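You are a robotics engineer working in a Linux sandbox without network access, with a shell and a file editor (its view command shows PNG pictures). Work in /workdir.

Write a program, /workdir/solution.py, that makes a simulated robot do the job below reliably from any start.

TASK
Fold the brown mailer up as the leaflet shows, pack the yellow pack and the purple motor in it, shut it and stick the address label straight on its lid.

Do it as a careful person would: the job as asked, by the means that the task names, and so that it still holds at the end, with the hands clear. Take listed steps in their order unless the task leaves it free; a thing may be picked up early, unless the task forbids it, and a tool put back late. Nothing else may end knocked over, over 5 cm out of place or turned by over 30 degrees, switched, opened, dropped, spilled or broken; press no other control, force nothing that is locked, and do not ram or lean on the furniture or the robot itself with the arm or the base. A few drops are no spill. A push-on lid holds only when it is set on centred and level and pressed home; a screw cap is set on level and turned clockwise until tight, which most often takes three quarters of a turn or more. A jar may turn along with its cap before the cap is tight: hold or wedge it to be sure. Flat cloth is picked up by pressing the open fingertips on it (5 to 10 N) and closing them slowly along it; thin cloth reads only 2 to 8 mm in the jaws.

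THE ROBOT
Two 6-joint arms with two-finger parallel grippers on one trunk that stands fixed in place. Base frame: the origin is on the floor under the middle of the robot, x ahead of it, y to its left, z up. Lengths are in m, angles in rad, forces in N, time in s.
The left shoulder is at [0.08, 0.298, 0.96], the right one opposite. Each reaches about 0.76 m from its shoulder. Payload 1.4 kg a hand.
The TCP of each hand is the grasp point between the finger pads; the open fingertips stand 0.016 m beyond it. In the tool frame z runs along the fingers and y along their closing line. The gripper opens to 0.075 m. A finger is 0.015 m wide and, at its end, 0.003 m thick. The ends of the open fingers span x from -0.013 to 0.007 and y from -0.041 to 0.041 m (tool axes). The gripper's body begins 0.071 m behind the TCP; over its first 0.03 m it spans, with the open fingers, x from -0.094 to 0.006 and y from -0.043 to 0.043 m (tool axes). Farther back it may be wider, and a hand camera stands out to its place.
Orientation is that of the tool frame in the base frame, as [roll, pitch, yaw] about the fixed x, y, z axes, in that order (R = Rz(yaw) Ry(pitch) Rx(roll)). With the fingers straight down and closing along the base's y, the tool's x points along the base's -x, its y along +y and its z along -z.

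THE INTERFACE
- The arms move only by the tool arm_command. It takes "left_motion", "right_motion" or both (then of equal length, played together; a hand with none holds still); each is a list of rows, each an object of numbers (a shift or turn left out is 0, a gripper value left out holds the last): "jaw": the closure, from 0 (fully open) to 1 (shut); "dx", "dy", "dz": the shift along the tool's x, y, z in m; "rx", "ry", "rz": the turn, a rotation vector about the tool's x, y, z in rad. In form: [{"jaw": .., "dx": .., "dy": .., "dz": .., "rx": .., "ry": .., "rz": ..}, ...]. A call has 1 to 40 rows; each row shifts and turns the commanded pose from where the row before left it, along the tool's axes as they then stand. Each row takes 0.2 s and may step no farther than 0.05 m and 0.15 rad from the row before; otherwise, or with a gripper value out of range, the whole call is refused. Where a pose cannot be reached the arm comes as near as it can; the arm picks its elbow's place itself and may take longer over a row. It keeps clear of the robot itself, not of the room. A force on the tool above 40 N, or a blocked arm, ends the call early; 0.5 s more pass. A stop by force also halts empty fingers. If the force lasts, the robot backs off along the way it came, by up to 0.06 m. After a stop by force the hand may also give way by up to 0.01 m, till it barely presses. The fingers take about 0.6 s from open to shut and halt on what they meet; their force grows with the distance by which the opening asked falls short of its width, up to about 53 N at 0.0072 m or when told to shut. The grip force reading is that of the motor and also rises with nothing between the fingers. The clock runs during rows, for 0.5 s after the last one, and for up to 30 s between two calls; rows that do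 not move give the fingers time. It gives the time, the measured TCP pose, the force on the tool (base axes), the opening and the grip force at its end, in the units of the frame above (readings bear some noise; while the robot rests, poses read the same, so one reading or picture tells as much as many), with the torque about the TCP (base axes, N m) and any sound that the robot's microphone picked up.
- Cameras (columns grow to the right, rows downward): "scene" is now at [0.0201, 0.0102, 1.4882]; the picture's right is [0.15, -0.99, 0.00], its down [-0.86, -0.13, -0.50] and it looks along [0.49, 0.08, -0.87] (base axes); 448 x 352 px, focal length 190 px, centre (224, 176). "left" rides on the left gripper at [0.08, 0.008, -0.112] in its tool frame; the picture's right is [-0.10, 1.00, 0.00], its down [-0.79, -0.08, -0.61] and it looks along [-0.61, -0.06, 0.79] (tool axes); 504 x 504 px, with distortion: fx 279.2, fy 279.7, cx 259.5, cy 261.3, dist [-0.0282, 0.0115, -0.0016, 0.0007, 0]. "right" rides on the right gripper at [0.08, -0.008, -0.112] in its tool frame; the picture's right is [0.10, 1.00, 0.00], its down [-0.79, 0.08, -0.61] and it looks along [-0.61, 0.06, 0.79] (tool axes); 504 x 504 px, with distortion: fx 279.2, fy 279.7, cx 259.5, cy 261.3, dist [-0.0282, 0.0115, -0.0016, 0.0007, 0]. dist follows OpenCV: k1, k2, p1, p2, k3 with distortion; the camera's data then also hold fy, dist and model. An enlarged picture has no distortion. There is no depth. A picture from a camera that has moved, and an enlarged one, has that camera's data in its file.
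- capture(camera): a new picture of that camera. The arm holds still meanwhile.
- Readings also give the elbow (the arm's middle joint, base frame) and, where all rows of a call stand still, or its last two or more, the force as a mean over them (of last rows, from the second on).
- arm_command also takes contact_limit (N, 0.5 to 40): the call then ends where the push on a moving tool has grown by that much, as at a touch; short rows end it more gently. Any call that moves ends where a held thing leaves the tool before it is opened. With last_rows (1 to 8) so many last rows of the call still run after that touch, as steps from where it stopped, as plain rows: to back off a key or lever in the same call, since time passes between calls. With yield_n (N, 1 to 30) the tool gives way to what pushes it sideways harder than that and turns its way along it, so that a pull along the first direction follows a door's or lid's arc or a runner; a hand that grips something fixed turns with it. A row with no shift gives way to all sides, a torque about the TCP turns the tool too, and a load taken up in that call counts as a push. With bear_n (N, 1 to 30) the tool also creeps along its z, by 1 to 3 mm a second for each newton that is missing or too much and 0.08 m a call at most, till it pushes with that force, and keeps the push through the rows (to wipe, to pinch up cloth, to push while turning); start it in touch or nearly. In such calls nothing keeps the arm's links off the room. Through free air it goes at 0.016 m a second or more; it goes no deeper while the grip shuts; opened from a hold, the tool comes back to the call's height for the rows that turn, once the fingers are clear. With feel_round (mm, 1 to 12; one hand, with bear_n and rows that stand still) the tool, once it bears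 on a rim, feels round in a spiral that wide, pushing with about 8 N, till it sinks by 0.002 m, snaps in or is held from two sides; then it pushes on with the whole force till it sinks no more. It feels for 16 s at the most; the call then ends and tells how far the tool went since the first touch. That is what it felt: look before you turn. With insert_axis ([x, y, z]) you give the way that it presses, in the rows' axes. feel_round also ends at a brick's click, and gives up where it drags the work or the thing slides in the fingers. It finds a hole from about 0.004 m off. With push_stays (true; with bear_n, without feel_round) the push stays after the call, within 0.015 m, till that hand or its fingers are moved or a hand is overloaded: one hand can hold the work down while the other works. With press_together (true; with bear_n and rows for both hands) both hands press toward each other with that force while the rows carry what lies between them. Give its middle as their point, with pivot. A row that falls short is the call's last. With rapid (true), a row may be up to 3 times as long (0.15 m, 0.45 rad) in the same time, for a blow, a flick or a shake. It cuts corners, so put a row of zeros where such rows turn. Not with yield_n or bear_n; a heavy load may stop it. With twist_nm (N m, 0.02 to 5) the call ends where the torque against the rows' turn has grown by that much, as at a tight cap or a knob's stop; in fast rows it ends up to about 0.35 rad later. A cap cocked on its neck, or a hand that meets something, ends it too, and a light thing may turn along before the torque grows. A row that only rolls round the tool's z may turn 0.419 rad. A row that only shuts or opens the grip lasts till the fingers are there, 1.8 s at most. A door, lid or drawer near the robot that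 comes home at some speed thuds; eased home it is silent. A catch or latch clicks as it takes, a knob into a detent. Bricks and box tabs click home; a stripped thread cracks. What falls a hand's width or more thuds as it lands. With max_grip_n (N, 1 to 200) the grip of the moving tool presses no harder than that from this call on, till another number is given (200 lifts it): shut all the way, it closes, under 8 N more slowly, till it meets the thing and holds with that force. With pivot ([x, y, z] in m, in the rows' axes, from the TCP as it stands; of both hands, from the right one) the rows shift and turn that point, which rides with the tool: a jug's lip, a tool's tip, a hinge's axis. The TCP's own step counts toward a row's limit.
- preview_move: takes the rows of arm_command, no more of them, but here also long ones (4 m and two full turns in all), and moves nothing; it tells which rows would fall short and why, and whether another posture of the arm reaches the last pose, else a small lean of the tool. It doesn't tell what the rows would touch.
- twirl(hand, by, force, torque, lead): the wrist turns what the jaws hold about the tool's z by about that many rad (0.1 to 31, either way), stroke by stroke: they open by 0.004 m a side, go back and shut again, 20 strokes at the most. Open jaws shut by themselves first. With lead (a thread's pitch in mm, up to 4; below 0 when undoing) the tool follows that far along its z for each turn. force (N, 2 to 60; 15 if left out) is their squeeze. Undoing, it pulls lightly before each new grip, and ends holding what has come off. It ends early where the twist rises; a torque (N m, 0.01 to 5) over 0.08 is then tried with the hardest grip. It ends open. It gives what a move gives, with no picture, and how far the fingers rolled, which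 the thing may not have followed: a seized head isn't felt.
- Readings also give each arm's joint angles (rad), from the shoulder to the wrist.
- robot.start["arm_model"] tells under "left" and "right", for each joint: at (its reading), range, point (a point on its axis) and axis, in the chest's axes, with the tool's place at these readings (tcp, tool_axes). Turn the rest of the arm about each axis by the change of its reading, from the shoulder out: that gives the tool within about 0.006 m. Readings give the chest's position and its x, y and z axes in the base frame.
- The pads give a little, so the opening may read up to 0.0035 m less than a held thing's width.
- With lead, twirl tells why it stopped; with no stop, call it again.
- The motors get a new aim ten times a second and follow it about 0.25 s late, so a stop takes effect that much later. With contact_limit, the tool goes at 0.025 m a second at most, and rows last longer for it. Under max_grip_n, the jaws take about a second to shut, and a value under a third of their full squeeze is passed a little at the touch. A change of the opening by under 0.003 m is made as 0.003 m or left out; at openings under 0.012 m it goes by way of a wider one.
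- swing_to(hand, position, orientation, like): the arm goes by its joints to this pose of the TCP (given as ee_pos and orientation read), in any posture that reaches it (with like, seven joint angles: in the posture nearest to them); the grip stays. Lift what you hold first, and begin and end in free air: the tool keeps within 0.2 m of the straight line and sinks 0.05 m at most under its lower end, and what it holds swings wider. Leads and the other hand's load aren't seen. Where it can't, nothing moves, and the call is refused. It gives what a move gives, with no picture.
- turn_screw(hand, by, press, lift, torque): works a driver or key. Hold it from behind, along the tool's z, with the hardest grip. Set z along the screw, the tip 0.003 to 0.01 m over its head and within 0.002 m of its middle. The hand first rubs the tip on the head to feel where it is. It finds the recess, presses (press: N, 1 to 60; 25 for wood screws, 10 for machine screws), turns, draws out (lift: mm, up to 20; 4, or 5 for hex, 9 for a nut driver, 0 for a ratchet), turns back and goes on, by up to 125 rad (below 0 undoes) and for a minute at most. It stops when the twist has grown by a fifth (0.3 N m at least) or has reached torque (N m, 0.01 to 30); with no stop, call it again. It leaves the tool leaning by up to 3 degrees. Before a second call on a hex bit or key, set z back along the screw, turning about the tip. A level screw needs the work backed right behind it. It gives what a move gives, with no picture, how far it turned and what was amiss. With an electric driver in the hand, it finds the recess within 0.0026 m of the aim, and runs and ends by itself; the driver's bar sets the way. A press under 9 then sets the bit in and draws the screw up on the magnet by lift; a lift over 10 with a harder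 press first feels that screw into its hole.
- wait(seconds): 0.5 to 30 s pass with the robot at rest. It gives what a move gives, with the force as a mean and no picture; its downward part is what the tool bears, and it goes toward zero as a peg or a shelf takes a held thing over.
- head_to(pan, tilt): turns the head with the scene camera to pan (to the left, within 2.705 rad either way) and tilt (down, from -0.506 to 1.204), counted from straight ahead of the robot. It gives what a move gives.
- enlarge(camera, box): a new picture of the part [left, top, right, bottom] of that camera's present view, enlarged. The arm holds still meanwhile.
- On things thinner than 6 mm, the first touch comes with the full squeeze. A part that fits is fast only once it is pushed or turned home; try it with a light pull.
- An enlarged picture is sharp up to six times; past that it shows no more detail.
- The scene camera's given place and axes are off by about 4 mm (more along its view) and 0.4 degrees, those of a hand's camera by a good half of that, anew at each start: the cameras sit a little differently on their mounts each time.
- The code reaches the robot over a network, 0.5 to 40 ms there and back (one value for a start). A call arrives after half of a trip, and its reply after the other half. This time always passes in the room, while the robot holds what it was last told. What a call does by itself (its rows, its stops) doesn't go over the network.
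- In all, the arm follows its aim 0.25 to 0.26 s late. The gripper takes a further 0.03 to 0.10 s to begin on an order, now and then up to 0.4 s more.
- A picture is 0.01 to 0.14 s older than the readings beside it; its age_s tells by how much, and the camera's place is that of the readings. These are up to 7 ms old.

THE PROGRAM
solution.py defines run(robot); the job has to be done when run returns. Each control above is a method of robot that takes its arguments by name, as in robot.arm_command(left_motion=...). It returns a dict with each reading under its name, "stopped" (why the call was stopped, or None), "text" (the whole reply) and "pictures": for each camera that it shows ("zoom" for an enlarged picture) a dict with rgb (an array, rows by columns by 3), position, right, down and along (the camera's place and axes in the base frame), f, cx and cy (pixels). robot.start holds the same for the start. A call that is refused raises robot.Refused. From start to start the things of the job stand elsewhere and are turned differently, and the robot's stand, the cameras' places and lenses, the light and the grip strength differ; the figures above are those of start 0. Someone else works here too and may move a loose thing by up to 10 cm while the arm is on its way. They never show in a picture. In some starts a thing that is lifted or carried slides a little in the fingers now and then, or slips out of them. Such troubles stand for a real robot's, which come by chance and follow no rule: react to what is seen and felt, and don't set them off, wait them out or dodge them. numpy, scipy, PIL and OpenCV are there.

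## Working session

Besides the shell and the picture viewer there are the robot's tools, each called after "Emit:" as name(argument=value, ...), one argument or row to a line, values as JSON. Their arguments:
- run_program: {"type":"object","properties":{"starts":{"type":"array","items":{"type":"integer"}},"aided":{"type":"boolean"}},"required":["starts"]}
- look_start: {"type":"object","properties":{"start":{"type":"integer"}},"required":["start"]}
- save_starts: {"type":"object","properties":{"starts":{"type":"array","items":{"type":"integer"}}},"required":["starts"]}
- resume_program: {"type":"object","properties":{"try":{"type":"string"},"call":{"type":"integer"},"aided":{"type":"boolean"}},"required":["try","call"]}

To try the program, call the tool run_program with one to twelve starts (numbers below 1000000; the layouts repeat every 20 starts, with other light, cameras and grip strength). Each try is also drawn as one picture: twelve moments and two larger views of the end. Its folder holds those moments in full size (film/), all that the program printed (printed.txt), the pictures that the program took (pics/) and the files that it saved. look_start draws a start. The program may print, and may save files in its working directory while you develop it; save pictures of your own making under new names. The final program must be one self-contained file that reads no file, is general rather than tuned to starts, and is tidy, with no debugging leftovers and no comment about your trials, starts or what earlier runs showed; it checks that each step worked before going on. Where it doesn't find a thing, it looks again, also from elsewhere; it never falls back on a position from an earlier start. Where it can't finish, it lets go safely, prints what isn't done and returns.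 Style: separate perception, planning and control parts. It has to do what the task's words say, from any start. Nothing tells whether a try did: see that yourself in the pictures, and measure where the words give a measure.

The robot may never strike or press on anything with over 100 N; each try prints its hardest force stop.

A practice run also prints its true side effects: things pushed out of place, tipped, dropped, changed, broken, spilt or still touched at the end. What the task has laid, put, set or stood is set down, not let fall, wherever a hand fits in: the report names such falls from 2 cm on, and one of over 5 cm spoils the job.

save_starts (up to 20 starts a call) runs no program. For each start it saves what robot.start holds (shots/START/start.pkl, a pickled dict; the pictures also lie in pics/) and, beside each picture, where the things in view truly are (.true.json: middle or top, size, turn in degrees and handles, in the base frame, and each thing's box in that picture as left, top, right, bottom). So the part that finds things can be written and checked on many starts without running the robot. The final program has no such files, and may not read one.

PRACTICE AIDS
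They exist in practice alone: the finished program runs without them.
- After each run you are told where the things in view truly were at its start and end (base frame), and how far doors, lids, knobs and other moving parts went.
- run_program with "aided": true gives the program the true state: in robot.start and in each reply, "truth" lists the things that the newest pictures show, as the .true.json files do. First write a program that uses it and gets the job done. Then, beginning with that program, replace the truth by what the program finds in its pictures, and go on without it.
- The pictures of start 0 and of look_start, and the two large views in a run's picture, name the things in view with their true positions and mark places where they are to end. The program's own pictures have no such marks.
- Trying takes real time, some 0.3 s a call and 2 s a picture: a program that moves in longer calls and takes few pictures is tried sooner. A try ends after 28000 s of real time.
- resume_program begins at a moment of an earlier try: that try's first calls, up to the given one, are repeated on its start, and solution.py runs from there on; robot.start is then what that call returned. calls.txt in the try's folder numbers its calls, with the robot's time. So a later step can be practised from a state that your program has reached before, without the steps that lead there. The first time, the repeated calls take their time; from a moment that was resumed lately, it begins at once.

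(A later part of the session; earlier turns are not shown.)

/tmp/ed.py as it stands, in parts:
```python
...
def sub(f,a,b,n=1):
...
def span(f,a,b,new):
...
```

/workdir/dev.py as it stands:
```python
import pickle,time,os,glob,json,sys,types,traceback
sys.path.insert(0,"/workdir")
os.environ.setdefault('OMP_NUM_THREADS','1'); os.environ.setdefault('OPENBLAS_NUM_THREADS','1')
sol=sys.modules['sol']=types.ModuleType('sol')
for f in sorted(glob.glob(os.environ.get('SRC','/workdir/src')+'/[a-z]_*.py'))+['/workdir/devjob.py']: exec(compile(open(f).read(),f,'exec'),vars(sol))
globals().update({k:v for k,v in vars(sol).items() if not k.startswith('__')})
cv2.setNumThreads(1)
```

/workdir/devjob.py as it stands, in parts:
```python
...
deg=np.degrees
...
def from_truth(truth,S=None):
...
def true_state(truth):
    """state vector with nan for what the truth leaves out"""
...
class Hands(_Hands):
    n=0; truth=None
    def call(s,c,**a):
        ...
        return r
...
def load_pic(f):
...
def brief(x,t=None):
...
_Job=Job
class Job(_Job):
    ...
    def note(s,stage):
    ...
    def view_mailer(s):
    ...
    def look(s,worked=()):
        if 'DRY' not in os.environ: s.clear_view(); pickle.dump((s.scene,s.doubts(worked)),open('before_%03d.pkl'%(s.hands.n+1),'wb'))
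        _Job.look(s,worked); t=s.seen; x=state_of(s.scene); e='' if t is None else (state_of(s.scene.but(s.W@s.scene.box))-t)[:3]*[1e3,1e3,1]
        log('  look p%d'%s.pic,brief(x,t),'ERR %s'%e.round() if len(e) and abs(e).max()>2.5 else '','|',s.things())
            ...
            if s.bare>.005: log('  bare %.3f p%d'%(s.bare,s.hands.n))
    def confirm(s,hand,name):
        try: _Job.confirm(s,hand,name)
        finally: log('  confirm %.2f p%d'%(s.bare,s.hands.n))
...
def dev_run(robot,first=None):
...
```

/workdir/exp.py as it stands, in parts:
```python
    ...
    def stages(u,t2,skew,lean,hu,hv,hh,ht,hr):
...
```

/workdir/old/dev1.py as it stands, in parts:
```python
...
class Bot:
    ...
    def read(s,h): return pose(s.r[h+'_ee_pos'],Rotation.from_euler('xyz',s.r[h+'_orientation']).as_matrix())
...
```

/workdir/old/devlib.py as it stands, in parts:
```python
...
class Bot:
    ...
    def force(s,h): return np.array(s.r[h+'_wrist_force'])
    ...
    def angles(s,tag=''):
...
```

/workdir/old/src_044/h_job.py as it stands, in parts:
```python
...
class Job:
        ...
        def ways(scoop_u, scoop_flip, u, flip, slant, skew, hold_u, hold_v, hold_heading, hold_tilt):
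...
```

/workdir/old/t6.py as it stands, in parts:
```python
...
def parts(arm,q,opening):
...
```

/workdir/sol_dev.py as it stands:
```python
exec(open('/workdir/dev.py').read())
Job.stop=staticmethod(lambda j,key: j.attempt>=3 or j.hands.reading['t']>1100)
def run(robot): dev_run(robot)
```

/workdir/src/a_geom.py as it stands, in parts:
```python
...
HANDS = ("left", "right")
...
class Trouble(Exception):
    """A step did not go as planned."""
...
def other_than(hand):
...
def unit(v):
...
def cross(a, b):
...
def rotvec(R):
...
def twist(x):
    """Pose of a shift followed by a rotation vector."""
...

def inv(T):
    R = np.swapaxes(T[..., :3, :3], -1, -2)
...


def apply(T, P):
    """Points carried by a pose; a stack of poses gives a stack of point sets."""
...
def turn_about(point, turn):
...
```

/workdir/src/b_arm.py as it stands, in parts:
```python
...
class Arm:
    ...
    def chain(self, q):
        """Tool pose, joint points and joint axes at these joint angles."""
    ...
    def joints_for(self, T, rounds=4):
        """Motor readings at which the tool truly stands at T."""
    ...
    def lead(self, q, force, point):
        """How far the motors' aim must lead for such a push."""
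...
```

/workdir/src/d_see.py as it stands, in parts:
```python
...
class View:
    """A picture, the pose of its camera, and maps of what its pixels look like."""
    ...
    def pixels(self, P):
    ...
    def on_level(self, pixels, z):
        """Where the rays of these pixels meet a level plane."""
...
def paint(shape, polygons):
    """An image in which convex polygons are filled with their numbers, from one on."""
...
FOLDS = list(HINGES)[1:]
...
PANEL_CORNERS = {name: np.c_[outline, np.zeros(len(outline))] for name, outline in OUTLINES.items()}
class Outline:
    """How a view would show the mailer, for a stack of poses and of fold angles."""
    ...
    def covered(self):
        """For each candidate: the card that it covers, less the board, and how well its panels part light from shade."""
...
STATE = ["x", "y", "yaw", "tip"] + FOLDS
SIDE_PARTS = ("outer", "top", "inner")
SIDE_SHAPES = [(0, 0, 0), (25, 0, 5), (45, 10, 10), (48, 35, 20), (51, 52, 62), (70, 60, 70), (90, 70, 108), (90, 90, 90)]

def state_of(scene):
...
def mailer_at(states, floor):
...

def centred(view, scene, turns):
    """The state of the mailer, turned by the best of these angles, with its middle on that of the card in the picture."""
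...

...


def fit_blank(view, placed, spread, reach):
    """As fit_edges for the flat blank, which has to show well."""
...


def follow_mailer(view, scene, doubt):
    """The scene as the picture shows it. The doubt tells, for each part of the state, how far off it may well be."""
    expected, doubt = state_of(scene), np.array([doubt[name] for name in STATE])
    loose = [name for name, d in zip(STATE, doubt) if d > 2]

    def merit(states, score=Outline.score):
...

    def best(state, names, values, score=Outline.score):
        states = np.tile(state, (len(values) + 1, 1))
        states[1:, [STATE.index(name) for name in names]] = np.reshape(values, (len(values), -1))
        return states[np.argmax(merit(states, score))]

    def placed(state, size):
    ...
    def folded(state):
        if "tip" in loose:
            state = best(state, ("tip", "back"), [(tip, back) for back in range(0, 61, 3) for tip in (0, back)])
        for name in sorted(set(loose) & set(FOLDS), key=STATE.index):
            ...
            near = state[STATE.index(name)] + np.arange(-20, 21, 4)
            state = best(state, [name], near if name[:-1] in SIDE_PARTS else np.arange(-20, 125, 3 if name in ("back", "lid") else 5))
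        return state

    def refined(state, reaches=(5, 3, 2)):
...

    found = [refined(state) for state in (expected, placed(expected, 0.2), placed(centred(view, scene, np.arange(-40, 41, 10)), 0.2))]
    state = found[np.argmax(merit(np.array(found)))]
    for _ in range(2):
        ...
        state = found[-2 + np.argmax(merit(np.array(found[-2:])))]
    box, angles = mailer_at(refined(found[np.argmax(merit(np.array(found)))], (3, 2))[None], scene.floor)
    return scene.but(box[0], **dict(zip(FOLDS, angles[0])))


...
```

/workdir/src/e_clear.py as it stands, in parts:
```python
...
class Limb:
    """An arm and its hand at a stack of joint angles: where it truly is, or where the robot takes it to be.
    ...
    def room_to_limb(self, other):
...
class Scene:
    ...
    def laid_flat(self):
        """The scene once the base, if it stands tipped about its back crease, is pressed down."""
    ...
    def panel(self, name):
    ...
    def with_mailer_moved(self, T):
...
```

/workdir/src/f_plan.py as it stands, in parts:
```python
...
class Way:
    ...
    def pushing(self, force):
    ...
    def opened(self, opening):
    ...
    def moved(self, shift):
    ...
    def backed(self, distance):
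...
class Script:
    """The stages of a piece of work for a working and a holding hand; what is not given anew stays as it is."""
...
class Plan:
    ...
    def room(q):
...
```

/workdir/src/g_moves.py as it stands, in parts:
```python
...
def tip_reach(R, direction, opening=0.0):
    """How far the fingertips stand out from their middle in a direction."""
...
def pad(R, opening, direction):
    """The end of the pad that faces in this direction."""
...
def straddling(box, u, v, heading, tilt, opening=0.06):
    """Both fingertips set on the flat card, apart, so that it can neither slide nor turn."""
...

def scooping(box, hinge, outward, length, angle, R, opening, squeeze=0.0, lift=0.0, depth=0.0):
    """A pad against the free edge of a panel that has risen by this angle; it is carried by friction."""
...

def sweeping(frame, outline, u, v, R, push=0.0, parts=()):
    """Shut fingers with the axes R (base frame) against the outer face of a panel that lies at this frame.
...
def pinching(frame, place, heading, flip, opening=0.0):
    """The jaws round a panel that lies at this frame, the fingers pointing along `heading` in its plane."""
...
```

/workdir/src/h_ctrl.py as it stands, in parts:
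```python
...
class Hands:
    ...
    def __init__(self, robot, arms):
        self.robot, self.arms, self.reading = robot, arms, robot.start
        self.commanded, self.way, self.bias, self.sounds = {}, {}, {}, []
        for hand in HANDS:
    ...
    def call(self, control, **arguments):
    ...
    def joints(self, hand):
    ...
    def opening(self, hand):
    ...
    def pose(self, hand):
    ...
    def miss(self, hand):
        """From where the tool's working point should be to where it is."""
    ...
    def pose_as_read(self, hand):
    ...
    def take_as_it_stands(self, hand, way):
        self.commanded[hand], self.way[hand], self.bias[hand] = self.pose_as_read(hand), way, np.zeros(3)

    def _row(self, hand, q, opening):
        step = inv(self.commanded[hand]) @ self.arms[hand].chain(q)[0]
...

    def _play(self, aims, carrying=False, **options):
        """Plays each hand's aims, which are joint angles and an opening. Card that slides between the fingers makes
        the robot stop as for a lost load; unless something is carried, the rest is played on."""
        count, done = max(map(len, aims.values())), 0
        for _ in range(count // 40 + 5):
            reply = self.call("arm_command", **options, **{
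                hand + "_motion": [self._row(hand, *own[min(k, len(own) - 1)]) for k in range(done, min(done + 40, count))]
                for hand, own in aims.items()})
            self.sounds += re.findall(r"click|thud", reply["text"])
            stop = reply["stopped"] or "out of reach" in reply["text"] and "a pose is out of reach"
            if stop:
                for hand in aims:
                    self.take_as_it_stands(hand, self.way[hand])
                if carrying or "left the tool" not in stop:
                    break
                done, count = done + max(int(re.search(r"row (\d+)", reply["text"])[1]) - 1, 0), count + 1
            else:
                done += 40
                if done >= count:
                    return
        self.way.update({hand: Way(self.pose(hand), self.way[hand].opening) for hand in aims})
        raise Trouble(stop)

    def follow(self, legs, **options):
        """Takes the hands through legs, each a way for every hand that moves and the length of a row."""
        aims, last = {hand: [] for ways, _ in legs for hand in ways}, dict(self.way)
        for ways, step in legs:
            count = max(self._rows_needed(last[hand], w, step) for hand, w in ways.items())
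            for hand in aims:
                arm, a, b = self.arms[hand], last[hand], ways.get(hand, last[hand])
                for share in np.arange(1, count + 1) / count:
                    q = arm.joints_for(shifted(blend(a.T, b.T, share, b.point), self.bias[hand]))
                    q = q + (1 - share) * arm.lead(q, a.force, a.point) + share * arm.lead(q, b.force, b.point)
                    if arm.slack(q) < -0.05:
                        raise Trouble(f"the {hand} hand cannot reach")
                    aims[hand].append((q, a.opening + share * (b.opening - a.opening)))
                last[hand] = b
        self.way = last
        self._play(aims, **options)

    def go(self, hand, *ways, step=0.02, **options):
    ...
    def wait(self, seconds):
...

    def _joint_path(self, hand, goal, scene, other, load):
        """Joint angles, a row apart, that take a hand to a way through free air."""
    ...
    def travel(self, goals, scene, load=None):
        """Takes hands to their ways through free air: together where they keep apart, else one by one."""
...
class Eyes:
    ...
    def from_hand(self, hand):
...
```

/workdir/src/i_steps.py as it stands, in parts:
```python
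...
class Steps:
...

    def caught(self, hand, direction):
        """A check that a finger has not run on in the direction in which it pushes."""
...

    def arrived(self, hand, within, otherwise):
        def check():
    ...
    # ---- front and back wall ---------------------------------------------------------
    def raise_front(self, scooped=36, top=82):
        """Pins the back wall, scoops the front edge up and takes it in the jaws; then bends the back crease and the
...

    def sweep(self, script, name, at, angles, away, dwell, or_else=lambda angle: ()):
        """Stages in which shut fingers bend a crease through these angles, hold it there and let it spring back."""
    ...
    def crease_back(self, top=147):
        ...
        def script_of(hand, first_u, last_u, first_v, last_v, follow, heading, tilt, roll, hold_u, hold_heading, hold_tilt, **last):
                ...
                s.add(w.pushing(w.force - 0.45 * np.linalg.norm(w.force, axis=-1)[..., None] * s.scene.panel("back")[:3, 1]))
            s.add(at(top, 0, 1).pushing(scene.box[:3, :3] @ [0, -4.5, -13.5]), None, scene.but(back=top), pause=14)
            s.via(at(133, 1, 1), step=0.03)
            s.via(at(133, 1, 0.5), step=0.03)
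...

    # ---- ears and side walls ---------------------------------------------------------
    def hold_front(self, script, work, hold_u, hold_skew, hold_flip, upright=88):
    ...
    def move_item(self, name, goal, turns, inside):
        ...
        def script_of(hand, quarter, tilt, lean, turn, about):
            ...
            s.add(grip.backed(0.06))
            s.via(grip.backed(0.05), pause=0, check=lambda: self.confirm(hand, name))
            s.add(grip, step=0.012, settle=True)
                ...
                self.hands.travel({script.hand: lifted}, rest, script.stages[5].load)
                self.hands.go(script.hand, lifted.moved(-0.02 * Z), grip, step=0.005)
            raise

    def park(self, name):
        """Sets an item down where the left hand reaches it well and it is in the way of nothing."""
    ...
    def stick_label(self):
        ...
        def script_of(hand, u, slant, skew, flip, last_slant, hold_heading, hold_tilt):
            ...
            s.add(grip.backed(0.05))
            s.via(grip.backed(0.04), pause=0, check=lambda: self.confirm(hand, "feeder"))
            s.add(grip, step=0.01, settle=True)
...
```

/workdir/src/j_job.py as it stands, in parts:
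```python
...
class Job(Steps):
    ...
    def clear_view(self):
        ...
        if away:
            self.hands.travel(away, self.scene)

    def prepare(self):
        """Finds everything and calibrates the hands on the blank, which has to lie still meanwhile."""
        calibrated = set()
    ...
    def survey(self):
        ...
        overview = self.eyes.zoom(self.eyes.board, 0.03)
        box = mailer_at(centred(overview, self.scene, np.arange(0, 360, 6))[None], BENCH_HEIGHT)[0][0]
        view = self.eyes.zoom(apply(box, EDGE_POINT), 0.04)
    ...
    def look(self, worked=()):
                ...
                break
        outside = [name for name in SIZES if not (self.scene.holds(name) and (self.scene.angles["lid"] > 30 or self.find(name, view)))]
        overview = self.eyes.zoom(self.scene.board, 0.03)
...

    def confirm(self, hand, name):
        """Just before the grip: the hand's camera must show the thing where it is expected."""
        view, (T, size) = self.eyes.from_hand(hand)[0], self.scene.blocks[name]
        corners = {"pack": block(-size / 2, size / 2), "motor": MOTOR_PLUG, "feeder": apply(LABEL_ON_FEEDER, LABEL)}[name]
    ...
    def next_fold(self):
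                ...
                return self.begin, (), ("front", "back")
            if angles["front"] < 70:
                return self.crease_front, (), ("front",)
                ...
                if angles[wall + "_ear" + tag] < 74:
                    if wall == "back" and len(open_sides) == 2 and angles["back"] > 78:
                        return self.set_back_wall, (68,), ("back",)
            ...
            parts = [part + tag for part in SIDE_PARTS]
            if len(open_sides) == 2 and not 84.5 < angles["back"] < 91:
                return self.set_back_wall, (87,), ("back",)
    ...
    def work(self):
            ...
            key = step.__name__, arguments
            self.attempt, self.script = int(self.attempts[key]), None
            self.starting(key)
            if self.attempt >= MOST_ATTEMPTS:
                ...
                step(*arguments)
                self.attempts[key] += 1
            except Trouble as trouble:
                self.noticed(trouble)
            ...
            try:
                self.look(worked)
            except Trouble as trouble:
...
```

```bash
cd /workdir && cp sol_dev.py solution.py && cat ed.py && cat > /tmp/e1.py <<'EOF'
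from ed import *
f='src/h_ctrl.py'
span(f,'    def _play(','    def follow(','''    def _play(self, aims, carrying=False, **options):
        """Plays each hand's aims, which are joint angles and an opening. The robot also ends a call where a row falls
        a little short, or where card slides between the fingers as a lost load would; then the rest is played on."""
        count, done, stop = max(map(len, aims.values())), 0, None
        for _ in range(count // 40 + 6):
            poses = {hand: [self.commanded[hand]] for hand in aims}
            reply = self.call("arm_command", **options, **{
                hand + "_motion": [self._row(hand, poses[hand], *own[min(k, len(own) - 1)]) for k in range(done, min(done + 40, count))]
                for hand, own in aims.items()})
            self.sounds += re.findall(r"click|thud", reply["text"])
            short = re.findall(r"(left|right) hand out of reach.*?row (\\d+).*?short by ([\\d.]+) m and ([\\d.]+) rad", reply["text"])
            played = min([int(row) for _, row, _, _ in short], default=min(40, count - done))
            self.commanded.update({hand: own[played] for hand, own in poses.items()})
            if reply["stopped"]:
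                stop = reply["stopped"]
                for hand in aims:
                    self.take_as_it_stands(hand, self.way[hand])
                if carrying or "left the tool" not in stop:
                    break
                played, count = max(int(re.search(r"row (\\d+)", reply["text"])[1]) - 1, 0), count + 1
            elif short:
                stop = "a pose is out of reach"
                if not all([self._fell_short(hand, *poses[hand][played - 1:played + 1], float(shift), float(turn)) for hand, _, shift, turn in short]):
                    break
            done += played
            if done >= count:
                return
        self.way.update({hand: Way(self.pose(hand), self.way[hand].opening) for hand in aims})
        raise Trouble(stop)

    def _fell_short(self, hand, before, aimed, shift, turn):
        """Reckons where a row that fell short by so much has left the command; tells whether that is near enough."""
        lag = twist_of(inv(aimed) @ (before if self.way[hand].force.any() else self.pose_as_read(hand)))
        self.commanded[hand] = aimed @ twist(np.r_[shift * unit(lag[:3]), turn * unit(lag[3:])])
        self.unsure.add(hand)
        return shift < 0.012 and turn < 0.1

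    def make_sure(self, hand):
        """In free air: gives the robot the commanded pose outright, after a stop has left it known only roughly."""
        if hand in self.unsure:
            T = self.commanded[hand]
            self.call("swing_to", hand=hand, position=T[:3, 3].tolist(), like=list(self.reading[hand + "_joint angles"]),
                      orientation=Rotation.from_matrix(T[:3, :3]).as_euler("xyz").tolist())
            self.unsure.remove(hand)

''')
span(f,'    def _row(','    def _play(','''    def _row(self, hand, poses, q, opening):
        """The row that leads from the last of these poses toward joint angles; adds the pose that it leads to."""
        step = twist_of(inv(poses[-1]) @ self.arms[hand].chain(q)[0])
        step *= min(1, 0.049 / (np.linalg.norm(step[:3]) + 1e-9), 0.148 / (np.linalg.norm(step[3:]) + 1e-9))
        poses.append(poses[-1] @ twist(step))
        return dict(zip(("dx", "dy", "dz", "rx", "ry", "rz"), step.tolist()),
                    jaw=float(np.clip(1 - opening / FULL_OPENING, 0, 1)))

''')
sub(f,'self.commanded, self.way, self.bias, self.sounds = {}, {}, {}, []','self.commanded, self.way, self.bias, self.sounds, self.unsure = {}, {}, {}, [], set()')
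sub(f,'''self.pose_as_read(hand), way, np.zeros(3)
''','''self.pose_as_read(hand), way, np.zeros(3)
        self.unsure.add(hand)
''')
sub('src/a_geom.py','def inv(T):','''def twist_of(T):
    return np.r_[T[:3, 3], rotvec(T[:3, :3])]


def inv(T):''')
sub('src/j_job.py','''            self.hands.travel(away, self.scene)
''','''            self.hands.travel(away, self.scene)
        for hand in HANDS:
            self.hands.make_sure(hand)
''')
EOF
cp /tmp/e1.py e1.py && python3 e1.py && sed -n '/^def unit/,/^$/p' src/a_geom.py && cat dry.py && grep -h "out of reach" runs/073*/log.txt | grep TEXT | cut -c1-260 | sed -E 's/.*row [0-9]+ \(//' | sort | uniq -c
```

```text
import re
def sub(f,a,b,n=1):
    s=open('/workdir/'+f).read(); assert s.count(a)>=1,(f,a[:60]); assert n!=1 or s.count(a)==1,(f,a[:60],s.count(a)); open('/workdir/'+f,'w').write(s.replace(a,b))
def span(f,a,b,new):
    s=open('/workdir/'+f).read(); i=s.index(a); k=s.index(b,i) if b else len(s); open('/workdir/'+f,'w').write(s[:i]+new+s[k:])
def unit(v):
    v = np.asarray(v, float)
    return v / np.linalg.norm(v)

"""kinematic dry run of the whole job with perfect perception: python3 dry.py START [stop_step]"""
import os; os.environ['DRY']='1'
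exec(open('/workdir/dev.py').read())
class Mock:
    class Refused(Exception): pass
    def __init__(s,n):
        s.start=pickle.load(open(f'/workdir/shots/{n}/start.pkl','rb')); s.A={h:Arm(s.start,h) for h in HANDS}
        s.T={h:pose(s.start[h+'_ee_pos'],Rotation.from_euler('xyz',s.start[h+'_orientation']).as_matrix()) for h in HANDS}
        s.r={k:v for k,v in s.start.items() if k not in('truth','pictures')}; s.r.update(text='',stopped=None)
    def arm_command(s,left_motion=None,right_motion=None,**o):
        ms={h:m for h,m in (('left',left_motion),('right',right_motion)) if m}; s.r=dict(s.r)
        n=len(next(iter(ms.values()))); assert 1<=n<=40 and all(len(m)==n for m in ms.values())
        for k in range(n):
            for h,m in ms.items():
                x=np.array([m[k].get(c,0) for c in ('dx','dy','dz','rx','ry','rz')],float); s.T[h]=s.T[h]@twist(x); s.r[h+'_opening']=max(0.075*(1-m[k]['jaw']),.003)
        for h in ms:
            s.r[h+'_ee_pos']=s.T[h][:3,3].tolist(); s.r[h+'_orientation']=Rotation.from_matrix(s.T[h][:3,:3]).as_euler('xyz').tolist(); s.r[h+'_joint angles']=np.insert(s.A[h].solve(s.T[h]),2,0).tolist()
        s.r['t']+=0.2*n+0.5; return s.r
    def wait(s,seconds): s.r=dict(s.r,t=s.r['t']+seconds); return s.r
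def look(s,worked=()):
    s.clear_view()
    if s.scene.angles['back']==80: s.scene=s.scene.but(back=90)
    if 'label' in s.done: s.label=s.scene.box@LABEL_SEAT
    log('  look',brief(state_of(s.scene)),s.things())
Job.look=look
for m in 'note check_unmoved confirm find_closely'.split(): setattr(Job,m,lambda *a:None)
for m in 'caught arrived gripped'.split(): setattr(Job,m,lambda *a:(lambda:None))
def dry_job(n):
    j=Job(Mock(n)); j.scene=start_scene(n); E=pickle.load(open('/workdir/errors72.pkl','rb'))
    for h in HANDS:
        if (n,h) in E: j.arms[h].set_errors(E[n,h]*np.repeat([1,1,0,0,0,0],3))
    os.makedirs(f'/tmp/dry{n}',exist_ok=True); os.chdir(f'/tmp/dry{n}'); return j
if __name__=='__main__':
    j=dry_job(int(sys.argv[1])); Job.stop=lambda j,k:k[0] in sys.argv[2:] or j.attempt>2
    try: j.work(); print('DONE',j.hands.reading['t'],time.process_time())
    except Stop: print('STOP')
      1 row 10: the arm would meet the robot's body; short by 0.008 m and 0.07 rad)"]
      1 row 11: joint 4 at its end (1 is at the shoulder); short by 0.01 m and 0.035 rad)']
      1 row 12: the arm would meet the robot's body; short by 0.001 m and 0.087 rad)"]
      1 row 14: joint 4 at its end (1 is at the shoulder); short by 0.033 m and 0.087 rad)']
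      1 row 15: the arm would meet the other arm; short by 0.003 m and 0.0 rad)']
      1 row 17: the arm would meet the robot's body; short by 0.005 m and 0.017 rad)"]
      1 row 1: the arm can't take that pose from this posture; short by 0.0 m and 0.052 rad)", 'stops so far: 1, the hardest at 43 N']
      1 row 1: the arm would meet the other arm; short by 0.011 m and 0.0 rad)']
      1 row 2: the arm would meet the other arm; short by 0.012 m and 0.0 rad)']
      1 row 3: the arm would meet the other arm; short by 0.006 m and 0.0 rad)']
      1 row 4: the arm would meet the other arm; short by 0.013 m and 0.035 rad)']
      1 row 8: the arm would meet the robot's body; short by 0.001 m and 0.07 rad)"]
```

```bash
cd /workdir && grep -m1 -A14 "plan raise" runs/073_start8/log.txt | cut -c1-260 | sed -n '1p;6,15p'; sed -n '/^def aim/,$p' src/a_geom.py; sed -n 1,15p src/b_arm.py; sed -n '/def slack/,/^$/p;/def lead/,/^$/p;/def torques/,/^$/p' src/b_arm.py
```

```text
  plan raise the front wall left scoop_u=-0.0604 scoop_flip=0.385 u=-0.062 flip=0.4 slant=48 skew=-17.5 hold_u=-0.016 hold_v=0.107 hold_heading=173 hold_tilt=44.7 room 16 cost 4 6s 
     17 c68 l o3 e[-3, 4, -3] F[-2, 2, 0] r o60 e[-4, -4, -3] F[-2, -1, 15] | 465 29 -89.0 tip=11 front=45 back=11
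     20 c70 l o3 e[-3, 5, 2] F[-3, 2, 0] r o60 e[-4, -4, -3] F[0, -1, 16] | 465 28 -89.0 tip=80 front=18 back=79
     24 c71 l o3 e[-5, 4, -1] F[0, 1, 2] r o60 e[-2, -2, -6] F[-1, 1, -1] | 465 29 -89.0 tip=51 front=28 back=50
   TEXT 72 arm_command ['stops so far: 1, the hardest at 40 N', 'stopped in row 7 (left hand): the force on the tool passed its limit at 40 N (the readings are from after the stop); the commanded pose is now the measured one']
  TROUBLE Trouble stopped in row 7 (left hand): the force on the tool passed its limit at 40 N (the readings are from after the stop); the commanded pose is now the measured one
  look p78 450 25 -91.6 tip=53(!37) front=15(!33) back=73 ERR [-34.   3.   1.] | pack 523 380 35 (-3 -3 -0) motor 368 378 165 (-3 0 7) feeder 453 -290 -90 (1 1 1)
STEP begin try 1 call 79 t=134
  plan raise the front wall left scoop_u=-0.051 scoop_flip=0.908 u=-0.062 flip=0.467 slant=48 skew=-14 hold_u=-0.0164 hold_v=0.103 hold_heading=9.32 hold_tilt=-33.9 room 16 cost 3 7s 
  bare 0.017 p81
     2 c82 l o24 e[-5, 0, -2] F[0, 0, 2] r o60 e[-3, -3, -2] F[-5, -2, 17] | 479 25 -92.0 tip=37 front=33 back=36
def aim(heading, tilt, roll):
    """Tool axes, fingers down: the tool's x toward `roll`, then the tips swung toward `heading` (degrees)."""
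    upright = np.stack([vec(cos(roll), sin(roll), 0), vec(sin(roll), -cos(roll), 0), vec(0, 0, -1 + 0 * roll)], -1)
    return rot(vec(sin(heading) * rad(tilt), -cos(heading) * rad(tilt), 0)) @ upright


DOWN = aim(0, 0, 180)


# ======================================================================================
# Arm model
# ======================================================================================
JOINTS = [0, 1, 3, 4, 5, 6]
SHOULDER_OUT, UPPER_ARM, FOREARM, FOREARM_BEND, WRIST = 0.02, 0.264, 0.2522, 0.2402, 0.074
TCP_FROM_WRIST = np.array([0.044, 0, 0.1663])
LINK_MASS = np.array([0, 1.4, 1.0, 0.45, 0.4, 0.75])
JOINT_FLEX = rad([0, 0.04, 0.04, 0.4, 0.4, 0.4])      # rad per N m, beyond the encoders
JOINT_STIFFNESS = np.array([80.0, 80.0, 80.0, 10.0, 10.0, 10.0])
USUAL_ERRORS = np.repeat([0.006, 0.06, 0.007, 0.006, 0.003, 0.004], 3)
HOME_POSTURE = rad([0, 18, 87, 75, 90, 0])


    def slack(self, q):
        """How far, in rad, these joint angles lie inside the range in which the arm works well."""
        low = np.maximum(self.range[:, 0], [-2, -0.15, 0.62, -2, 0.3, -3])
        high = np.minimum(self.range[:, 1], [2, 2, 2.8, 2, np.pi - 0.3, 3])
        return np.minimum(q - low, high - q).min(-1)

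    def torques(self, q, force, point):
        """Joint torques with which the tool pushes with this force at a tool point."""
        T, P, A = self.chain(q + self.deviation(q))
        reach = (turned(T[..., :3, :3], point) + T[..., :3, 3])[..., None, :] - P
        return turned(np.cross(A, reach), force)

    def lead(self, q, force, point):
        """How far the motors' aim must lead for such a push."""
        return self.torques(q, force, point) * (1 / JOINT_STIFFNESS + JOINT_FLEX)
```

```bash
cd /workdir && cat > t8.py <<'EOF'
import os; os.environ['DRY']='1'
exec(open('/workdir/dev.py').read())
j=pickle.load(open(sorted(glob.glob('runs/073_start8/mark_*'))[0],'rb'))
v=dict(scoop_u=-0.0604,scoop_flip=0.385,u=-0.062,flip=0.4,slant=48,skew=-17.5,hold_u=-0.016,hold_v=0.107,hold_heading=173,hold_tilt=44.7)
j.plan=lambda what,f,*a,**k: f('left',**{k:np.float64(x) for k,x in v.items()})
def perf(s):
    for k,st in enumerate(s.stages):
        if k>=20:
            q={h:j.arms[h].joints_for(w.T) for h,w in st.ways.items()}; L={h:Limb(j.arms[h],q[h][None],st.ways[h].opening) for h in q}
            print(k,deg(q['left']).round(),L['left'].room_to_limb(L['right']),st.scene.room(L['left'],['front']))
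j.perform=perf
j.raise_front()
EOF
python3 t8.py; sed -n 70,74p runs/073_start8/calls.txt | cut -c1-200
```

```text
20 [ 26.  47.  54.  78.  72. -62.] [0.0264] [0.0184]
21 [ 35.  15. 108.  35.  84. -55.] [0.0445] [0.0184]
22 [ 35.  15. 108.  35.  84. -55.] [0.0445] [0.0184]
23 [ 35.  15. 108.  35.  84. -55.] [0.0629] [0.0184]
24 [ 35.  15. 108.  35.  84. -55.] [0.0828] [0.0184]
25 [ 38.  12. 117.  27.  86. -53.] [0.0931] [0.0184]
26 [ 42.  10. 130.  12.  91. -50.] [0.0957] [0.0184]
27 [ 43.  15. 134.   3.  91. -49.] [0.0852] [0.0184]
28 [ 33.  28. 109.  34.  75. -54.] [0.0585] [0.0184]
29 [ 43.  15. 134.   3.  91. -49.] [0.0852] [0.03]
30 [ 43.  15. 134.   3.  91. -49.] [0.0852] [0.0221]
31 [ 43.   4. 135.  14.  91. -49.] [0.1144] [0.03]
70 121.0 s wait
71 124.8 s arm_command
72 126.7 s arm_command
73 127.7 s arm_command
74 128.4 s arm_command
```

```bash
cd /workdir && cat > e1.py <<'EOF'
from ed import *
f='src/h_ctrl.py'
sub(f,'''        lag = twist_of(inv(aimed) @ (before if self.way[hand].force.any() else self.pose_as_read(hand)))
''','''        arm, q, w = self.arms[hand], self.joints(hand), self.way[hand]
        lag = twist_of(inv(aimed) @ arm.chain(q + arm.lead(q, w.force, w.point))[0])
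''')
sub(f,'''    def _joint_path(''','''    def touch_down(self, hand):
        """While the fingers press on something level: takes its height to be as they feel it."""
        self.bias[hand] = np.clip(self.miss(hand)[2], -0.008, 0.004) * Z

    def _joint_path(''')
f='src/g_moves.py'
span(f,'def scooping(','def sweeping(','''def scooping(scene, u, R, opening, squeeze, lift, depth):
    """A pad, with the axes R (base frame), against the front wall's free edge, which friction carries round the back crease."""
    edge = apply(scene.panel("front"), vec(u, -0.1165, 0))
    along = unit(apply(scene.panel("front"), -0.1165 * Y) - apply(scene.box, BACK_CREASE))
    return way(np.eye(4), edge + vec(0, 0, tip_reach(R, Z) - CARD / 2), R, opening, pad(R, opening, np.cross(Z, scene.box[:3, 0])) - depth * Z,
               lift * np.cross(along, scene.box[:3, 0]) - squeeze * along)


''')
f='src/i_steps.py'
span(f,'    def raise_front(','    def sweep(','''    def raise_front(self, top=82):
        """Pins the back wall and lifts the front edge with a pad: once, to leave it clear of the board, and once more,
        until the wall slides into the jaws. Then bends both creases far enough for a finger to get under the walls."""
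        scene = self.scene.laid_flat()
        forward, start, kink = scene.box[:3, 1], max(scene.angles["back"], 0), max(scene.angles["front"], 0)
        flat, rest = start < 6 and kink < 15, 38

        def tipped(tip, front):
            return scene.but(scene.box @ turn_about(BACK_CREASE, -X * rad(tip)), back=tip, front=front)

        def script_of(hand, scoop_u, tilt, u, flip, skew, hold_u, hold_v, hold_heading, hold_tilt):
            def scoop(tip, squeeze=0.0, depth=0.0, opening=0.06):
                return scooping(tipped(tip, 0 if flat else kink), scoop_u, R, opening, squeeze, min(tip / 8, 1.4, squeeze), depth)

            def bending(tip, angle, force=(0, 0, 0)):
                then = tipped(tip, angle)
                return pinching(then.panel("front"), place, 90 + skew, flip).pushing(then.box[:3, :3] @ force), None, then

            place, R = vec(u, -0.094, 0), scene.box[:3, :3] @ aim(90, tilt, 90 + 90 * np.sign(flip))
            hold = straddling(scene.box, hold_u, hold_v + 0.032 * abs(cos(hold_heading)), hold_heading, hold_tilt)
            s = Script(hand, tipped(start, kink), ["front", "front_earL", "front_earR"])
            first, depth = (0, 0) if flat else (start, 0.01)
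            before = scoop(first, 0, depth).moved(-0.009 * forward)
            self.press_flat(s, before.moved(0.03 * Z), hold, 20, "back")
            s.add(before.moved(0.002 * Z), step=0.012)
            if flat:
                s.via(before.pushing(-8 * Z), pause=0, check=lambda: self.hands.touch_down(hand))
                s.via(before.pushing(-3 * Z))
                s.via(scoop(0).pushing(forward - 4 * Z), step=0.004)
                s.via(scoop(0).pushing(7 * forward - 5 * Z), hold.pushing(-20 * Z - 3 * forward), pause=0)
                for tip in (0, 1, 4, 10, 20, 32):
                    s.via(scoop(tip, 7), step=0.012)
                s.stages[-1].pause = 0
                s.via(scoop(20, 3), step=0.03)
                s.via(scoop(14).moved(-0.012 * forward))
                s.via(before.moved(0.001 * Z), pause=0)
            s.via(scoop(first, 6, depth), step=0.004, pause=0)
            for tip in np.linspace(first, max(40 - kink, first), 5):
                s.via(scoop(tip, 6, depth), step=0.015)
            last = max(56 - kink, first)
            s.add(scoop(last, 4, 0.016, 0.04), None, tipped(last, kink), step=0.012, pause=0)
            s.add(bending(58, 24)[0].opened(0.02), hold.pushing(-16 * Z), tipped(58, 24), step=0.012, pause=0)
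            s.via(*bending(58, 24), pause=0.5, check=self.gripped(hand, "front wall"))
            s.add(*bending(top, 16, 2.4 * Z), step=0.03, pause=6)
            s.via(*bending(55, 22), step=0.03)
            s.via(None, hold)
            s.via(None, hold.backed(0.04), step=0.03)
            s.add(None, hold.moved(0.1 * Z + 0.12 * self.arms[other_than(hand)].side * Y), step=0.035, pause=0)
            s.via(*bending(40, 42), step=0.03)
            s.add(*bending(20, 62), step=0.03)
            for angle in (80, 94):
                then = scene.but(back=rest, front=angle)
                s.add(pinching(then.panel("front"), place, 90 + skew, flip).pushing(-3 * Z), None, then, step=0.03)
            s.stages[-1].pause = 2
            done = pinching(scene.but(front=75).panel("front"), place, 90 + skew, flip)
            s.via(done)
            s.via(done.opened(0.05))
            s.via(done.opened(0.05).backed(0.05), None, scene.but(back=rest, front=48), step=0.03)
            return s

        self.perform(self.plan("raise the front wall", script_of, lambda hand: dict(
            scoop_u=(-0.066, 0.066), tilt=(7, 9), u=(-0.062, 0.062), flip=(-1, 1), skew=(-35, 35), hold_u=(-0.06, 0.06), hold_v=(0.078, 0.108),
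            **self.pin(hand)), lambda scoop_u, u, hold_u, skew, **_:
            0.15 * abs(scoop_u - hold_u) + 0.1 * abs(scoop_u - u) + 0.01 * (abs(u) < 0.028) + 0.01 * (abs(scoop_u) < 0.022) + 1e-4 * abs(skew), movable=False))

    def press_flat(self, script, work, hold, force, panel="base"):
        """Stages that set the holding fingers on a panel, which may stand tipped, and press it down."""
        pressed, ends = script.scene, apply(hold.T, [(0, y * hold.opening / 2, TIP[2]) for y in (-1, 1)])
        rise = apply(self.scene.panel(panel) @ inv(pressed.panel(panel)), ends) - ends
        rise = np.where(rise[..., 0, 2:] > rise[..., 1, 2:], rise[..., 0, :], rise[..., 1, :])
        script.add(work, hold.moved(rise + 0.03 * Z), self.scene)
        script.via(None, hold.moved(rise + 0.004 * Z), step=0.015)
        script.via(None, hold.moved(0.002 * Z), step=0.012)
        script.via(None, hold.pushing(-force * Z), pressed, pause=0)

''')
span(f,'    def caught(','    def arrived(','')
sub(f,'''            s.add(at(top, 0, 1).pushing(scene.box[:3, :3] @ [0, -4.5, -13.5]), None, scene.but(back=top), pause=14)
''','''            bent = at(top, 0, 1).pushing(scene.box[:3, :3] @ [0, -3.8, -11.4])
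            s.add(bent, None, scene.but(back=top), pause=0, check=lambda: self.bear_on(hand, bent, scene.but(back=top).panel("back")[:3, 1]))
''')
sub(f,'''    # ---- ears and side walls''','''    def bear_on(self, hand, w, outward, torque=0.82):
        """Keeps a torque on the back wall, wherever on it the fingers have come to lie."""
        for _ in range(3):
            lever = 0.0545 + self.hands.miss(hand) @ outward
            self.hands.go(hand, w.pushing(unit(w.force) * torque / max(lever, 0.05) + np.clip(500 * (0.05 - lever), 0, 6) * outward))
            self.hands.wait(4)
            self.note("bear")

    # ---- ears and side walls''')
# items
sub(f,'check=lambda: self.confirm(hand, name))','check=lambda: self.confirm(hand, name, start))')
sub(f,'check=lambda: self.confirm(hand, "feeder"))','check=lambda: self.confirm(hand, "feeder", scene.blocks["feeder"][0]))')
sub(f,'''                self.hands.go(script.hand, lifted.moved(-0.02 * Z), grip, step=0.005)
            raise
''','''                self.hands.go(script.hand, lifted.moved(-0.02 * Z), grip, step=0.005)
            self.scene = scene
            raise
''')
f='src/j_job.py'
sub(f,'def confirm(self, hand, name):','def confirm(self, hand, name, T):')
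sub(f,'view, (T, size) = self.eyes.from_hand(hand)[0], self.scene.blocks[name]','view, size = self.eyes.from_hand(hand)[0], SIZES[name]')
sub('devjob.py','''def confirm(s,hand,name):
        try: _Job.confirm(s,hand,name)''','''def confirm(s,*a):
        try: _Job.confirm(s,*a)''')
sub(f,'''            if angles["front"] < 70:''','''            if angles["front"] < (50 if "back" in self.done and self.attempts["crease_front", ()] else 70):''')
sub(f,'''not 84.5 < angles["back"] < 91:''','''abs(angles["back"] - 87.5) > 3 + self.attempts["set_back_wall", (87,)]:''')
sub(f,'''angles["back"] > 78:''','''angles["back"] > 78 + 3 * self.attempts["set_back_wall", (68,)]:''')
EOF
python3 e1.py; sed -i "s/for m in 'caught arrived gripped'/for m in 'arrived gripped'/; s/    def wait(s,seconds)/    def swing_to(s,**a): return s.r\n    def wait(s,seconds)/" dry.py; for n in 4 3; do (python3 dry.py $n crease_front 2>&1 | cut -c1-220 > /tmp/d$n.txt) & done; wait; cat /tmp/d4.txt /tmp/d3.txt
```

```text
STEP begin try 0 call 0 t=0
  plan raise the front wall left scoop_u=-0.0229 tilt=9 u=-0.0303 flip=0.886 skew=1.94 hold_u=0.0276 hold_v=0.0922 hold_heading=177 hold_tilt=44.8 room 13 cost 15 4s 
  look 410 193 -90.0 front=48 back=38 pack 531 510 68 motor 263 405 130 feeder 389 -122 -90
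STEP crease_front try 0 call 20 t=44
STOP
STEP begin try 0 call 0 t=0
  plan raise the front wall left scoop_u=-0.0446 tilt=7.71 u=-0.042 flip=0.685 skew=-24.7 hold_u=0.0106 hold_v=0.0917 hold_heading=185 hold_tilt=45.2 room 14 cost 12 6s 
  look 466 -10 -90.0 front=48 back=38 pack 580 354 -41 motor 569 187 68 feeder 449 -325 -90
STEP crease_front try 0 call 20 t=41
STOP
```

```bash
cd /workdir && cat > e1.py <<'EOF'
from ed import *
f='src/d_see.py'
sub(f,'''    """The scene as the picture shows it. The doubt tells, for each part of the state, how far off it may well be."""
''','''    """The scene as the picture shows it, and how well it does. The doubt tells, for each part of the state, how far
    from the given scene it may well be."""
''')
sub(f,'np.arange(-20, 125, 3 if name in ("back", "lid") else 5))','np.arange(-40 if "ear" in name else -20, 125, 3 if name in ("back", "lid") else 5))')
sub(f,'for state in (expected, placed(expected, 0.2), placed(','for state in (expected, folded(expected), placed(expected, 0.2), placed(')
sub(f,'''    box, angles = mailer_at(refined(found[np.argmax(merit(np.array(found)))], (3, 2))[None], scene.floor)
    return scene.but(box[0], **dict(zip(FOLDS, angles[0])))
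''','''    states = refined(found[np.argmax(merit(np.array(found)))], (3, 2))[None]
    box, angles = mailer_at(states, scene.floor)
    return scene.but(box[0], **dict(zip(FOLDS, angles[0]))), merit(states)[0]
''')
f='src/j_job.py'
span(f,'    def look(','        outside = [name','''    def look(self, worked=(), or_else=()):
        """Brings the scene up to date, starting from what is expected or else from these scenes."""
        self.clear_view()
        for _ in range(2):
            before, view = self.scene, self.view_mailer()
            seen = max((follow_mailer(view, scene, self.doubts(worked)) for scene in (before, *or_else)), key=lambda found: found[1])[0]
            self.scene = before.with_mailer_moved(seen.box @ inv(before.box)).but(**seen.angles)
            if np.linalg.norm((seen.box - before.box)[:2, 3]) < 0.04:
                break
''')
sub(f,'''            self.attempt, self.script = int(self.attempts[key]), None
''','''            self.attempt, self.script, undone = int(self.attempts[key]), None, [self.scene]
''')
sub(f,'''                self.attempts[key] += 1
            except''','''                self.attempts[key], undone = self.attempts[key] + 1, []
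            except''')
sub(f,'self.look(worked)','self.look(worked, undone if self.script else ())')
sub('devjob.py','def look(s,worked=()):','def look(s,worked=(),or_else=()):')
sub('devjob.py','_Job.look(s,worked)','_Job.look(s,worked,or_else)')
sub('devjob.py','pickle.dump((s.scene,s.doubts(worked))','pickle.dump((s.scene,s.doubts(worked),*or_else)')
sub('dry.py','def look(s,worked=()):','def look(s,worked=(),o=()):')
EOF
python3 e1.py; cat > tl.py <<'EOF'
"""replays looks: tl.py RUN starts..."""
import os; os.environ['DRY']='1'
exec(open('/workdir/dev.py').read())
bad=n=0
for st in sys.argv[2:]:
    d=f'runs/{sys.argv[1]}_start{st}/'; j=pickle.load(open(sorted(glob.glob(d+'mark_*'))[0],'rb'))
    for f in sorted(glob.glob(d+'before_*')):
        k=int(f[-7:-4])
        if k<j.hands.n or not os.path.exists(d+'p_%03d.pkl'%k): continue
        sc,doubt,*others=pickle.load(open(f,'rb')); p,reading,truth,a=load_pic(d+'p_%03d.pkl'%k)
        if 'EARLY' in os.environ and doubt['tip']<1: continue
        j.hands.reading=reading; v=View(p); v.T=v.T@j.eyes.mount; v=j.eyes._masked(v)
        seen=max((follow_mailer(v,s,doubt) for s in (sc,*others)),key=lambda r:r[1])[0]
        t=true_state(truth); e=(state_of(seen.but(j.W@seen.box))-t)[:3]*[1e3,1e3,1]; b=brief(state_of(seen),t); n+=1
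        if '!' in b or abs(e).max()>2.5: bad+=1; print(st,k,' '.join(w for w in b.split() if '!' in w),e.round())
print(bad,n,time.process_time())
EOF
(EARLY=1 python3 tl.py 073 1 4 8 9 > /tmp/a.txt &  EARLY=1 python3 tl.py 073 0 3 13 6 > /tmp/b.txt; wait); cut -c1-150 /tmp/a.txt /tmp/b.txt
```

```text
1 90 tip=25(!8) outerR=15(!1) [-37.  -2.   0.]
1 106 tip=30(!8) front=-4(!1) outerR=17(!1) [-45.  -1.   0.]
4 109 front=4(!0) feL=8(!-0) [-0.  1.  1.]
4 122 tip=25(!6) front=4(!0) back=40(!6) feL=44(!-0) beL=14(!0) outerL=17(!0) topL=-14(!-0) innerL=-13(!-0) wingL=55(!0) [-34.  -3.   0.]
4 131 tip=23(!5) front=3(!0) back=35(!6) feL=44(!-0) beL=15(!0) outerL=17(!0) topL=-13(!-0) innerL=-11(!-0) wingL=53(!0) [-30.  -3.   1.]
8 78 front=26(!33) [-13.   1.   1.]
9 104 front=6(!1) feL=7(!0) [-1.  0.  0.]
9 126 front=5(!1) [0. 0. 0.]
9 143 tip=27(!11) front=-4(!2) back=39(!11) feL=65(!0) [-26.  -1.  -2.]
9 13 36.728896801
3 93 tip=0(!11) front=48(!1) feR=8(!0) outerR=28(!1) [-26.   2.   1.]
13 91 tip=28(!8) back=41(!8) outerL=18(!1) [-42.  -2.  -0.]
13 100 tip=35(!8) front=-3(!0) back=53(!8) outerL=18(!1) [-54.  -3.  -1.]
6 99 front=80(!84) [-1. -1. -1.]
6 108 front=60(!67) [-0.  0. -0.]
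5 16 43.451208125
```

```bash
cd /workdir && cat vt.py zm.py | head -30; cat > tv.py <<'EOF'
"""tv.py RUN start:pic ... : shows fit and truth"""
import os; os.environ['DRY']='1'
exec(open('/workdir/dev.py').read()); exec(open('vt.py').read()); from zm import tile
ims=[]
for a in sys.argv[2:]:
    st,k=a.split(':'); k=int(k)
    d=f'runs/{sys.argv[1]}_start{st}/'; j=pickle.load(open(sorted(glob.glob(d+'mark_*'))[0],'rb'))
    sc,doubt,*others=pickle.load(open(d+'before_%03d.pkl'%k,'rb')); p,reading,truth,a=load_pic(d+'p_%03d.pkl'%k)
    j.hands.reading=reading; v=View(p); v.T=v.T@j.eyes.mount; v=j.eyes._masked(v)
    seen,m=max((follow_mailer(v,s,doubt) for s in (sc,*others)),key=lambda r:r[1])
    T=from_truth(truth,sc); T=T.but(inv(j.W)@T.box); s2,m2=follow_mailer(v,T,doubt)
    print('prior',brief(state_of(sc)));print(' seen',brief(state_of(seen)),round(m)); print(' from truth',brief(state_of(s2),true_state(truth)),round(m2))
    ims+=[draw(v,seen.box,seen.angles,1),draw(v,s2.box,s2.angles,1)]
tile(ims,2)
EOF
python3 tv.py 073 1:90 3:93 8:78
```

```text
exec(open('/workdir/dev.py').read())
from zm import tile
def draw(view,box,angles,k=2,res=None):
    o=Outline(view,box[None],np.array([[angles.get(n,0) for n in FOLDS]],float)).trace(); im=cv2.resize(np.uint8(view.rgb[...,::-1]),None,fx=k,fy=k,interpolation=cv2.INTER_CUBIC)
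    for i in np.flatnonzero(o.shown[0]):
        p=(o.middle[0,i]+abs(o.face[0,i])*o.out[0,i]+.5)*k-.5; cv2.circle(im,tuple(np.int32(p*16).tolist()),16,(255,0,255) if EDGE_CUT[i] else (255,255,0),-1,cv2.LINE_AA,4)
    return im
def zp(a):
    r,k=a.split('/'); return pickle.load(open(glob.glob(f'/workdir/runs/{r}*/z_{k}.pkl')[0],'rb'))
import sys,pickle,cv2,numpy as np
def tile(ims,cols,out='v/a.png'):
    ims=list(ims)
    while len(ims)%cols: ims.append(np.zeros_like(ims[0]))
    cv2.imwrite(out,np.vstack([np.hstack(ims[i:i+cols]) for i in range(0,len(ims),cols)]))
if __name__=='__main__':
    ims=[]
    for a in sys.argv[1:]:
        r,k=a.split('/'); import glob
        p=pickle.load(open(glob.glob(f'runs/{r}*/z_{k}.pkl')[0],'rb'))[0]; im=p['rgb'][...,::-1].copy(); cv2.putText(im,a,(4,14),0,.5,(0,0,255)); ims.append(im)
    tile(ims,3)
prior 478 -62 -89.6 tip=36 back=36 feL=8 outerL=12 topL=-4 innerL=-7 outerR=16
 seen 480 -62 -89.7 tip=25 back=46 feL=8 outerL=12 innerL=-6 outerR=15 40388
 from truth 517 -60 -90.1 tip=6 front=4(!1) back=7 46898
prior 433 -0 -89.7 front=48 back=38 outerL=10 outerR=6 topR=-4
 seen 440 -1 -89.2 front=48 back=14 feL=8 outerL=32 feR=8 outerR=28 topR=-5 44191
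 from truth 465 -2 -89.7 tip=10 back=10 51455
prior 469 25 -89.6 tip=55 front=22 back=55
 seen 471 22 -91.7 tip=43 front=26 back=49 28543
 from truth 484 22 -91.8 tip=36 front=33 back=36 32037
```

```bash
cd /workdir && cat > e1.py <<'EOF'
from ed import *
f='src/d_see.py'
span(f,'def centred(','def fit_blank(','''def varied(state, names, values):
    """The state as it is, and with each of these values for the named parts."""
    states = np.tile(state, (len(values) + 1, 1))
    states[1:, [STATE.index(name) for name in names]] = np.reshape(values, (len(values), -1))
    return states


def centred(view, states, floor):
    """The best of these states of the mailer, once each has its middle on that of the card in the picture."""
    def middle(image):
        return view.on_level(np.argwhere(image[::3, ::3])[:, ::-1] * 3, floor)[:, :2].mean(0)

    if (view.card > 0.8).sum() < 1000:
        raise Trouble("the mailer is not in sight")
    for _ in range(2):
        poses = Outline(view, *mailer_at(states, floor)).poses
        shapes = zip(*[view.pixels(apply(T, PANEL_CORNERS[name])) for name, T in zip(HINGES, poses)])
        states[:, :2] += middle(view.card > 0.8) - np.array([middle(paint(view.card.shape, shape)) for shape in shapes])
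    return states[np.argmax(Outline(view, *mailer_at(states, floor)).covered())]


''')
sub(f,'''        states = np.tile(state, (len(values) + 1, 1))
        states[1:, [STATE.index(name) for name in names]] = np.reshape(values, (len(values), -1))
        return states[np.argmax(merit''','''        states = varied(state, names, values)
        return states[np.argmax(merit''')
sub(f,'''[(tip, back) for back in range(0, 61, 3) for tip in (0, back)])''','TIPPINGS)')
sub(f,'''SIDE_SHAPES = ''','''TIPPINGS = [(tip, back) for back in range(0, 61, 3) for tip in (0, back)]      # it lies on its base or on its lid
SIDE_SHAPES = ''')
span(f,'    found = [refined(state) for state in (expected, folded','    state = found[np.argmax','''    choices = [varied(expected, ["yaw"], expected[2] + np.arange(-40, 41, 10)), varied(expected, ("tip", "back"), TIPPINGS)]
    moved = [centred(view, states, scene.floor) for states in choices[:1 + ("tip" in loose)]]
    found = [refined(state) for state in (expected, folded(expected), *[placed(state, 0.2) for state in (expected, *moved)])]
''')
sub('src/j_job.py','centred(overview, self.scene, np.arange(0, 360, 6))','centred(overview, varied(state_of(self.scene), ["yaw"], np.arange(0, 360, 6)), BENCH_HEIGHT)')
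EOF
python3 e1.py;(EARLY=1 python3 tl.py 073 1 4 8 9 > /tmp/a.txt &  EARLY=1 python3 tl.py 073 0 3 13 6 > /tmp/b.txt; wait); cut -c1-150 /tmp/a.txt /tmp/b.txt
```

```text
1 106 front=4(!1) [-0. -1.  0.]
4 109 front=4(!0) feL=7(!-0) [-0.  1.  1.]
4 122 front=17(!0) feL=44(!-0) beL=13(!0) outerL=18(!0) topL=-14(!-0) innerL=-12(!-0) wingL=57(!0) [-8. -0.  1.]
4 131 tip=23(!5) front=3(!0) back=35(!6) feL=44(!-0) beL=15(!0) outerL=17(!0) topL=-13(!-0) innerL=-11(!-0) wingL=53(!0) [-30.  -3.   1.]
9 104 front=6(!1) feL=7(!0) [-1.  0.  0.]
9 126 front=6(!1) feL=6(!0) [-1. -0.  0.]
9 143 front=7(!2) [-2.  0.  0.]
7 13 33.719977461
3 93 tip=1(!11) front=22(!1) [-1. -0.  0.]
6 99 front=80(!84) [-1. -1. -1.]
6 108 front=60(!67) [-0.  0. -0.]
3 16 37.301268028
```

```bash
cd /workdir && sed -i 's/    n=0; truth=None$/    n=0; truth=None; unsure=set()/' devjob.py && cat > solution.py <<'EOF'
exec(open('/workdir/dev.py').read())
Job.stop=staticmethod(lambda j,key: j.attempt>=2 or key[0]=='crease_front')
def run(robot): dev_run(robot)
EOF
ls runs/073_start1/ | grep mark | head -2
```

```text
mark_060_88.00.pkl
mark_075_120.00.pkl
```

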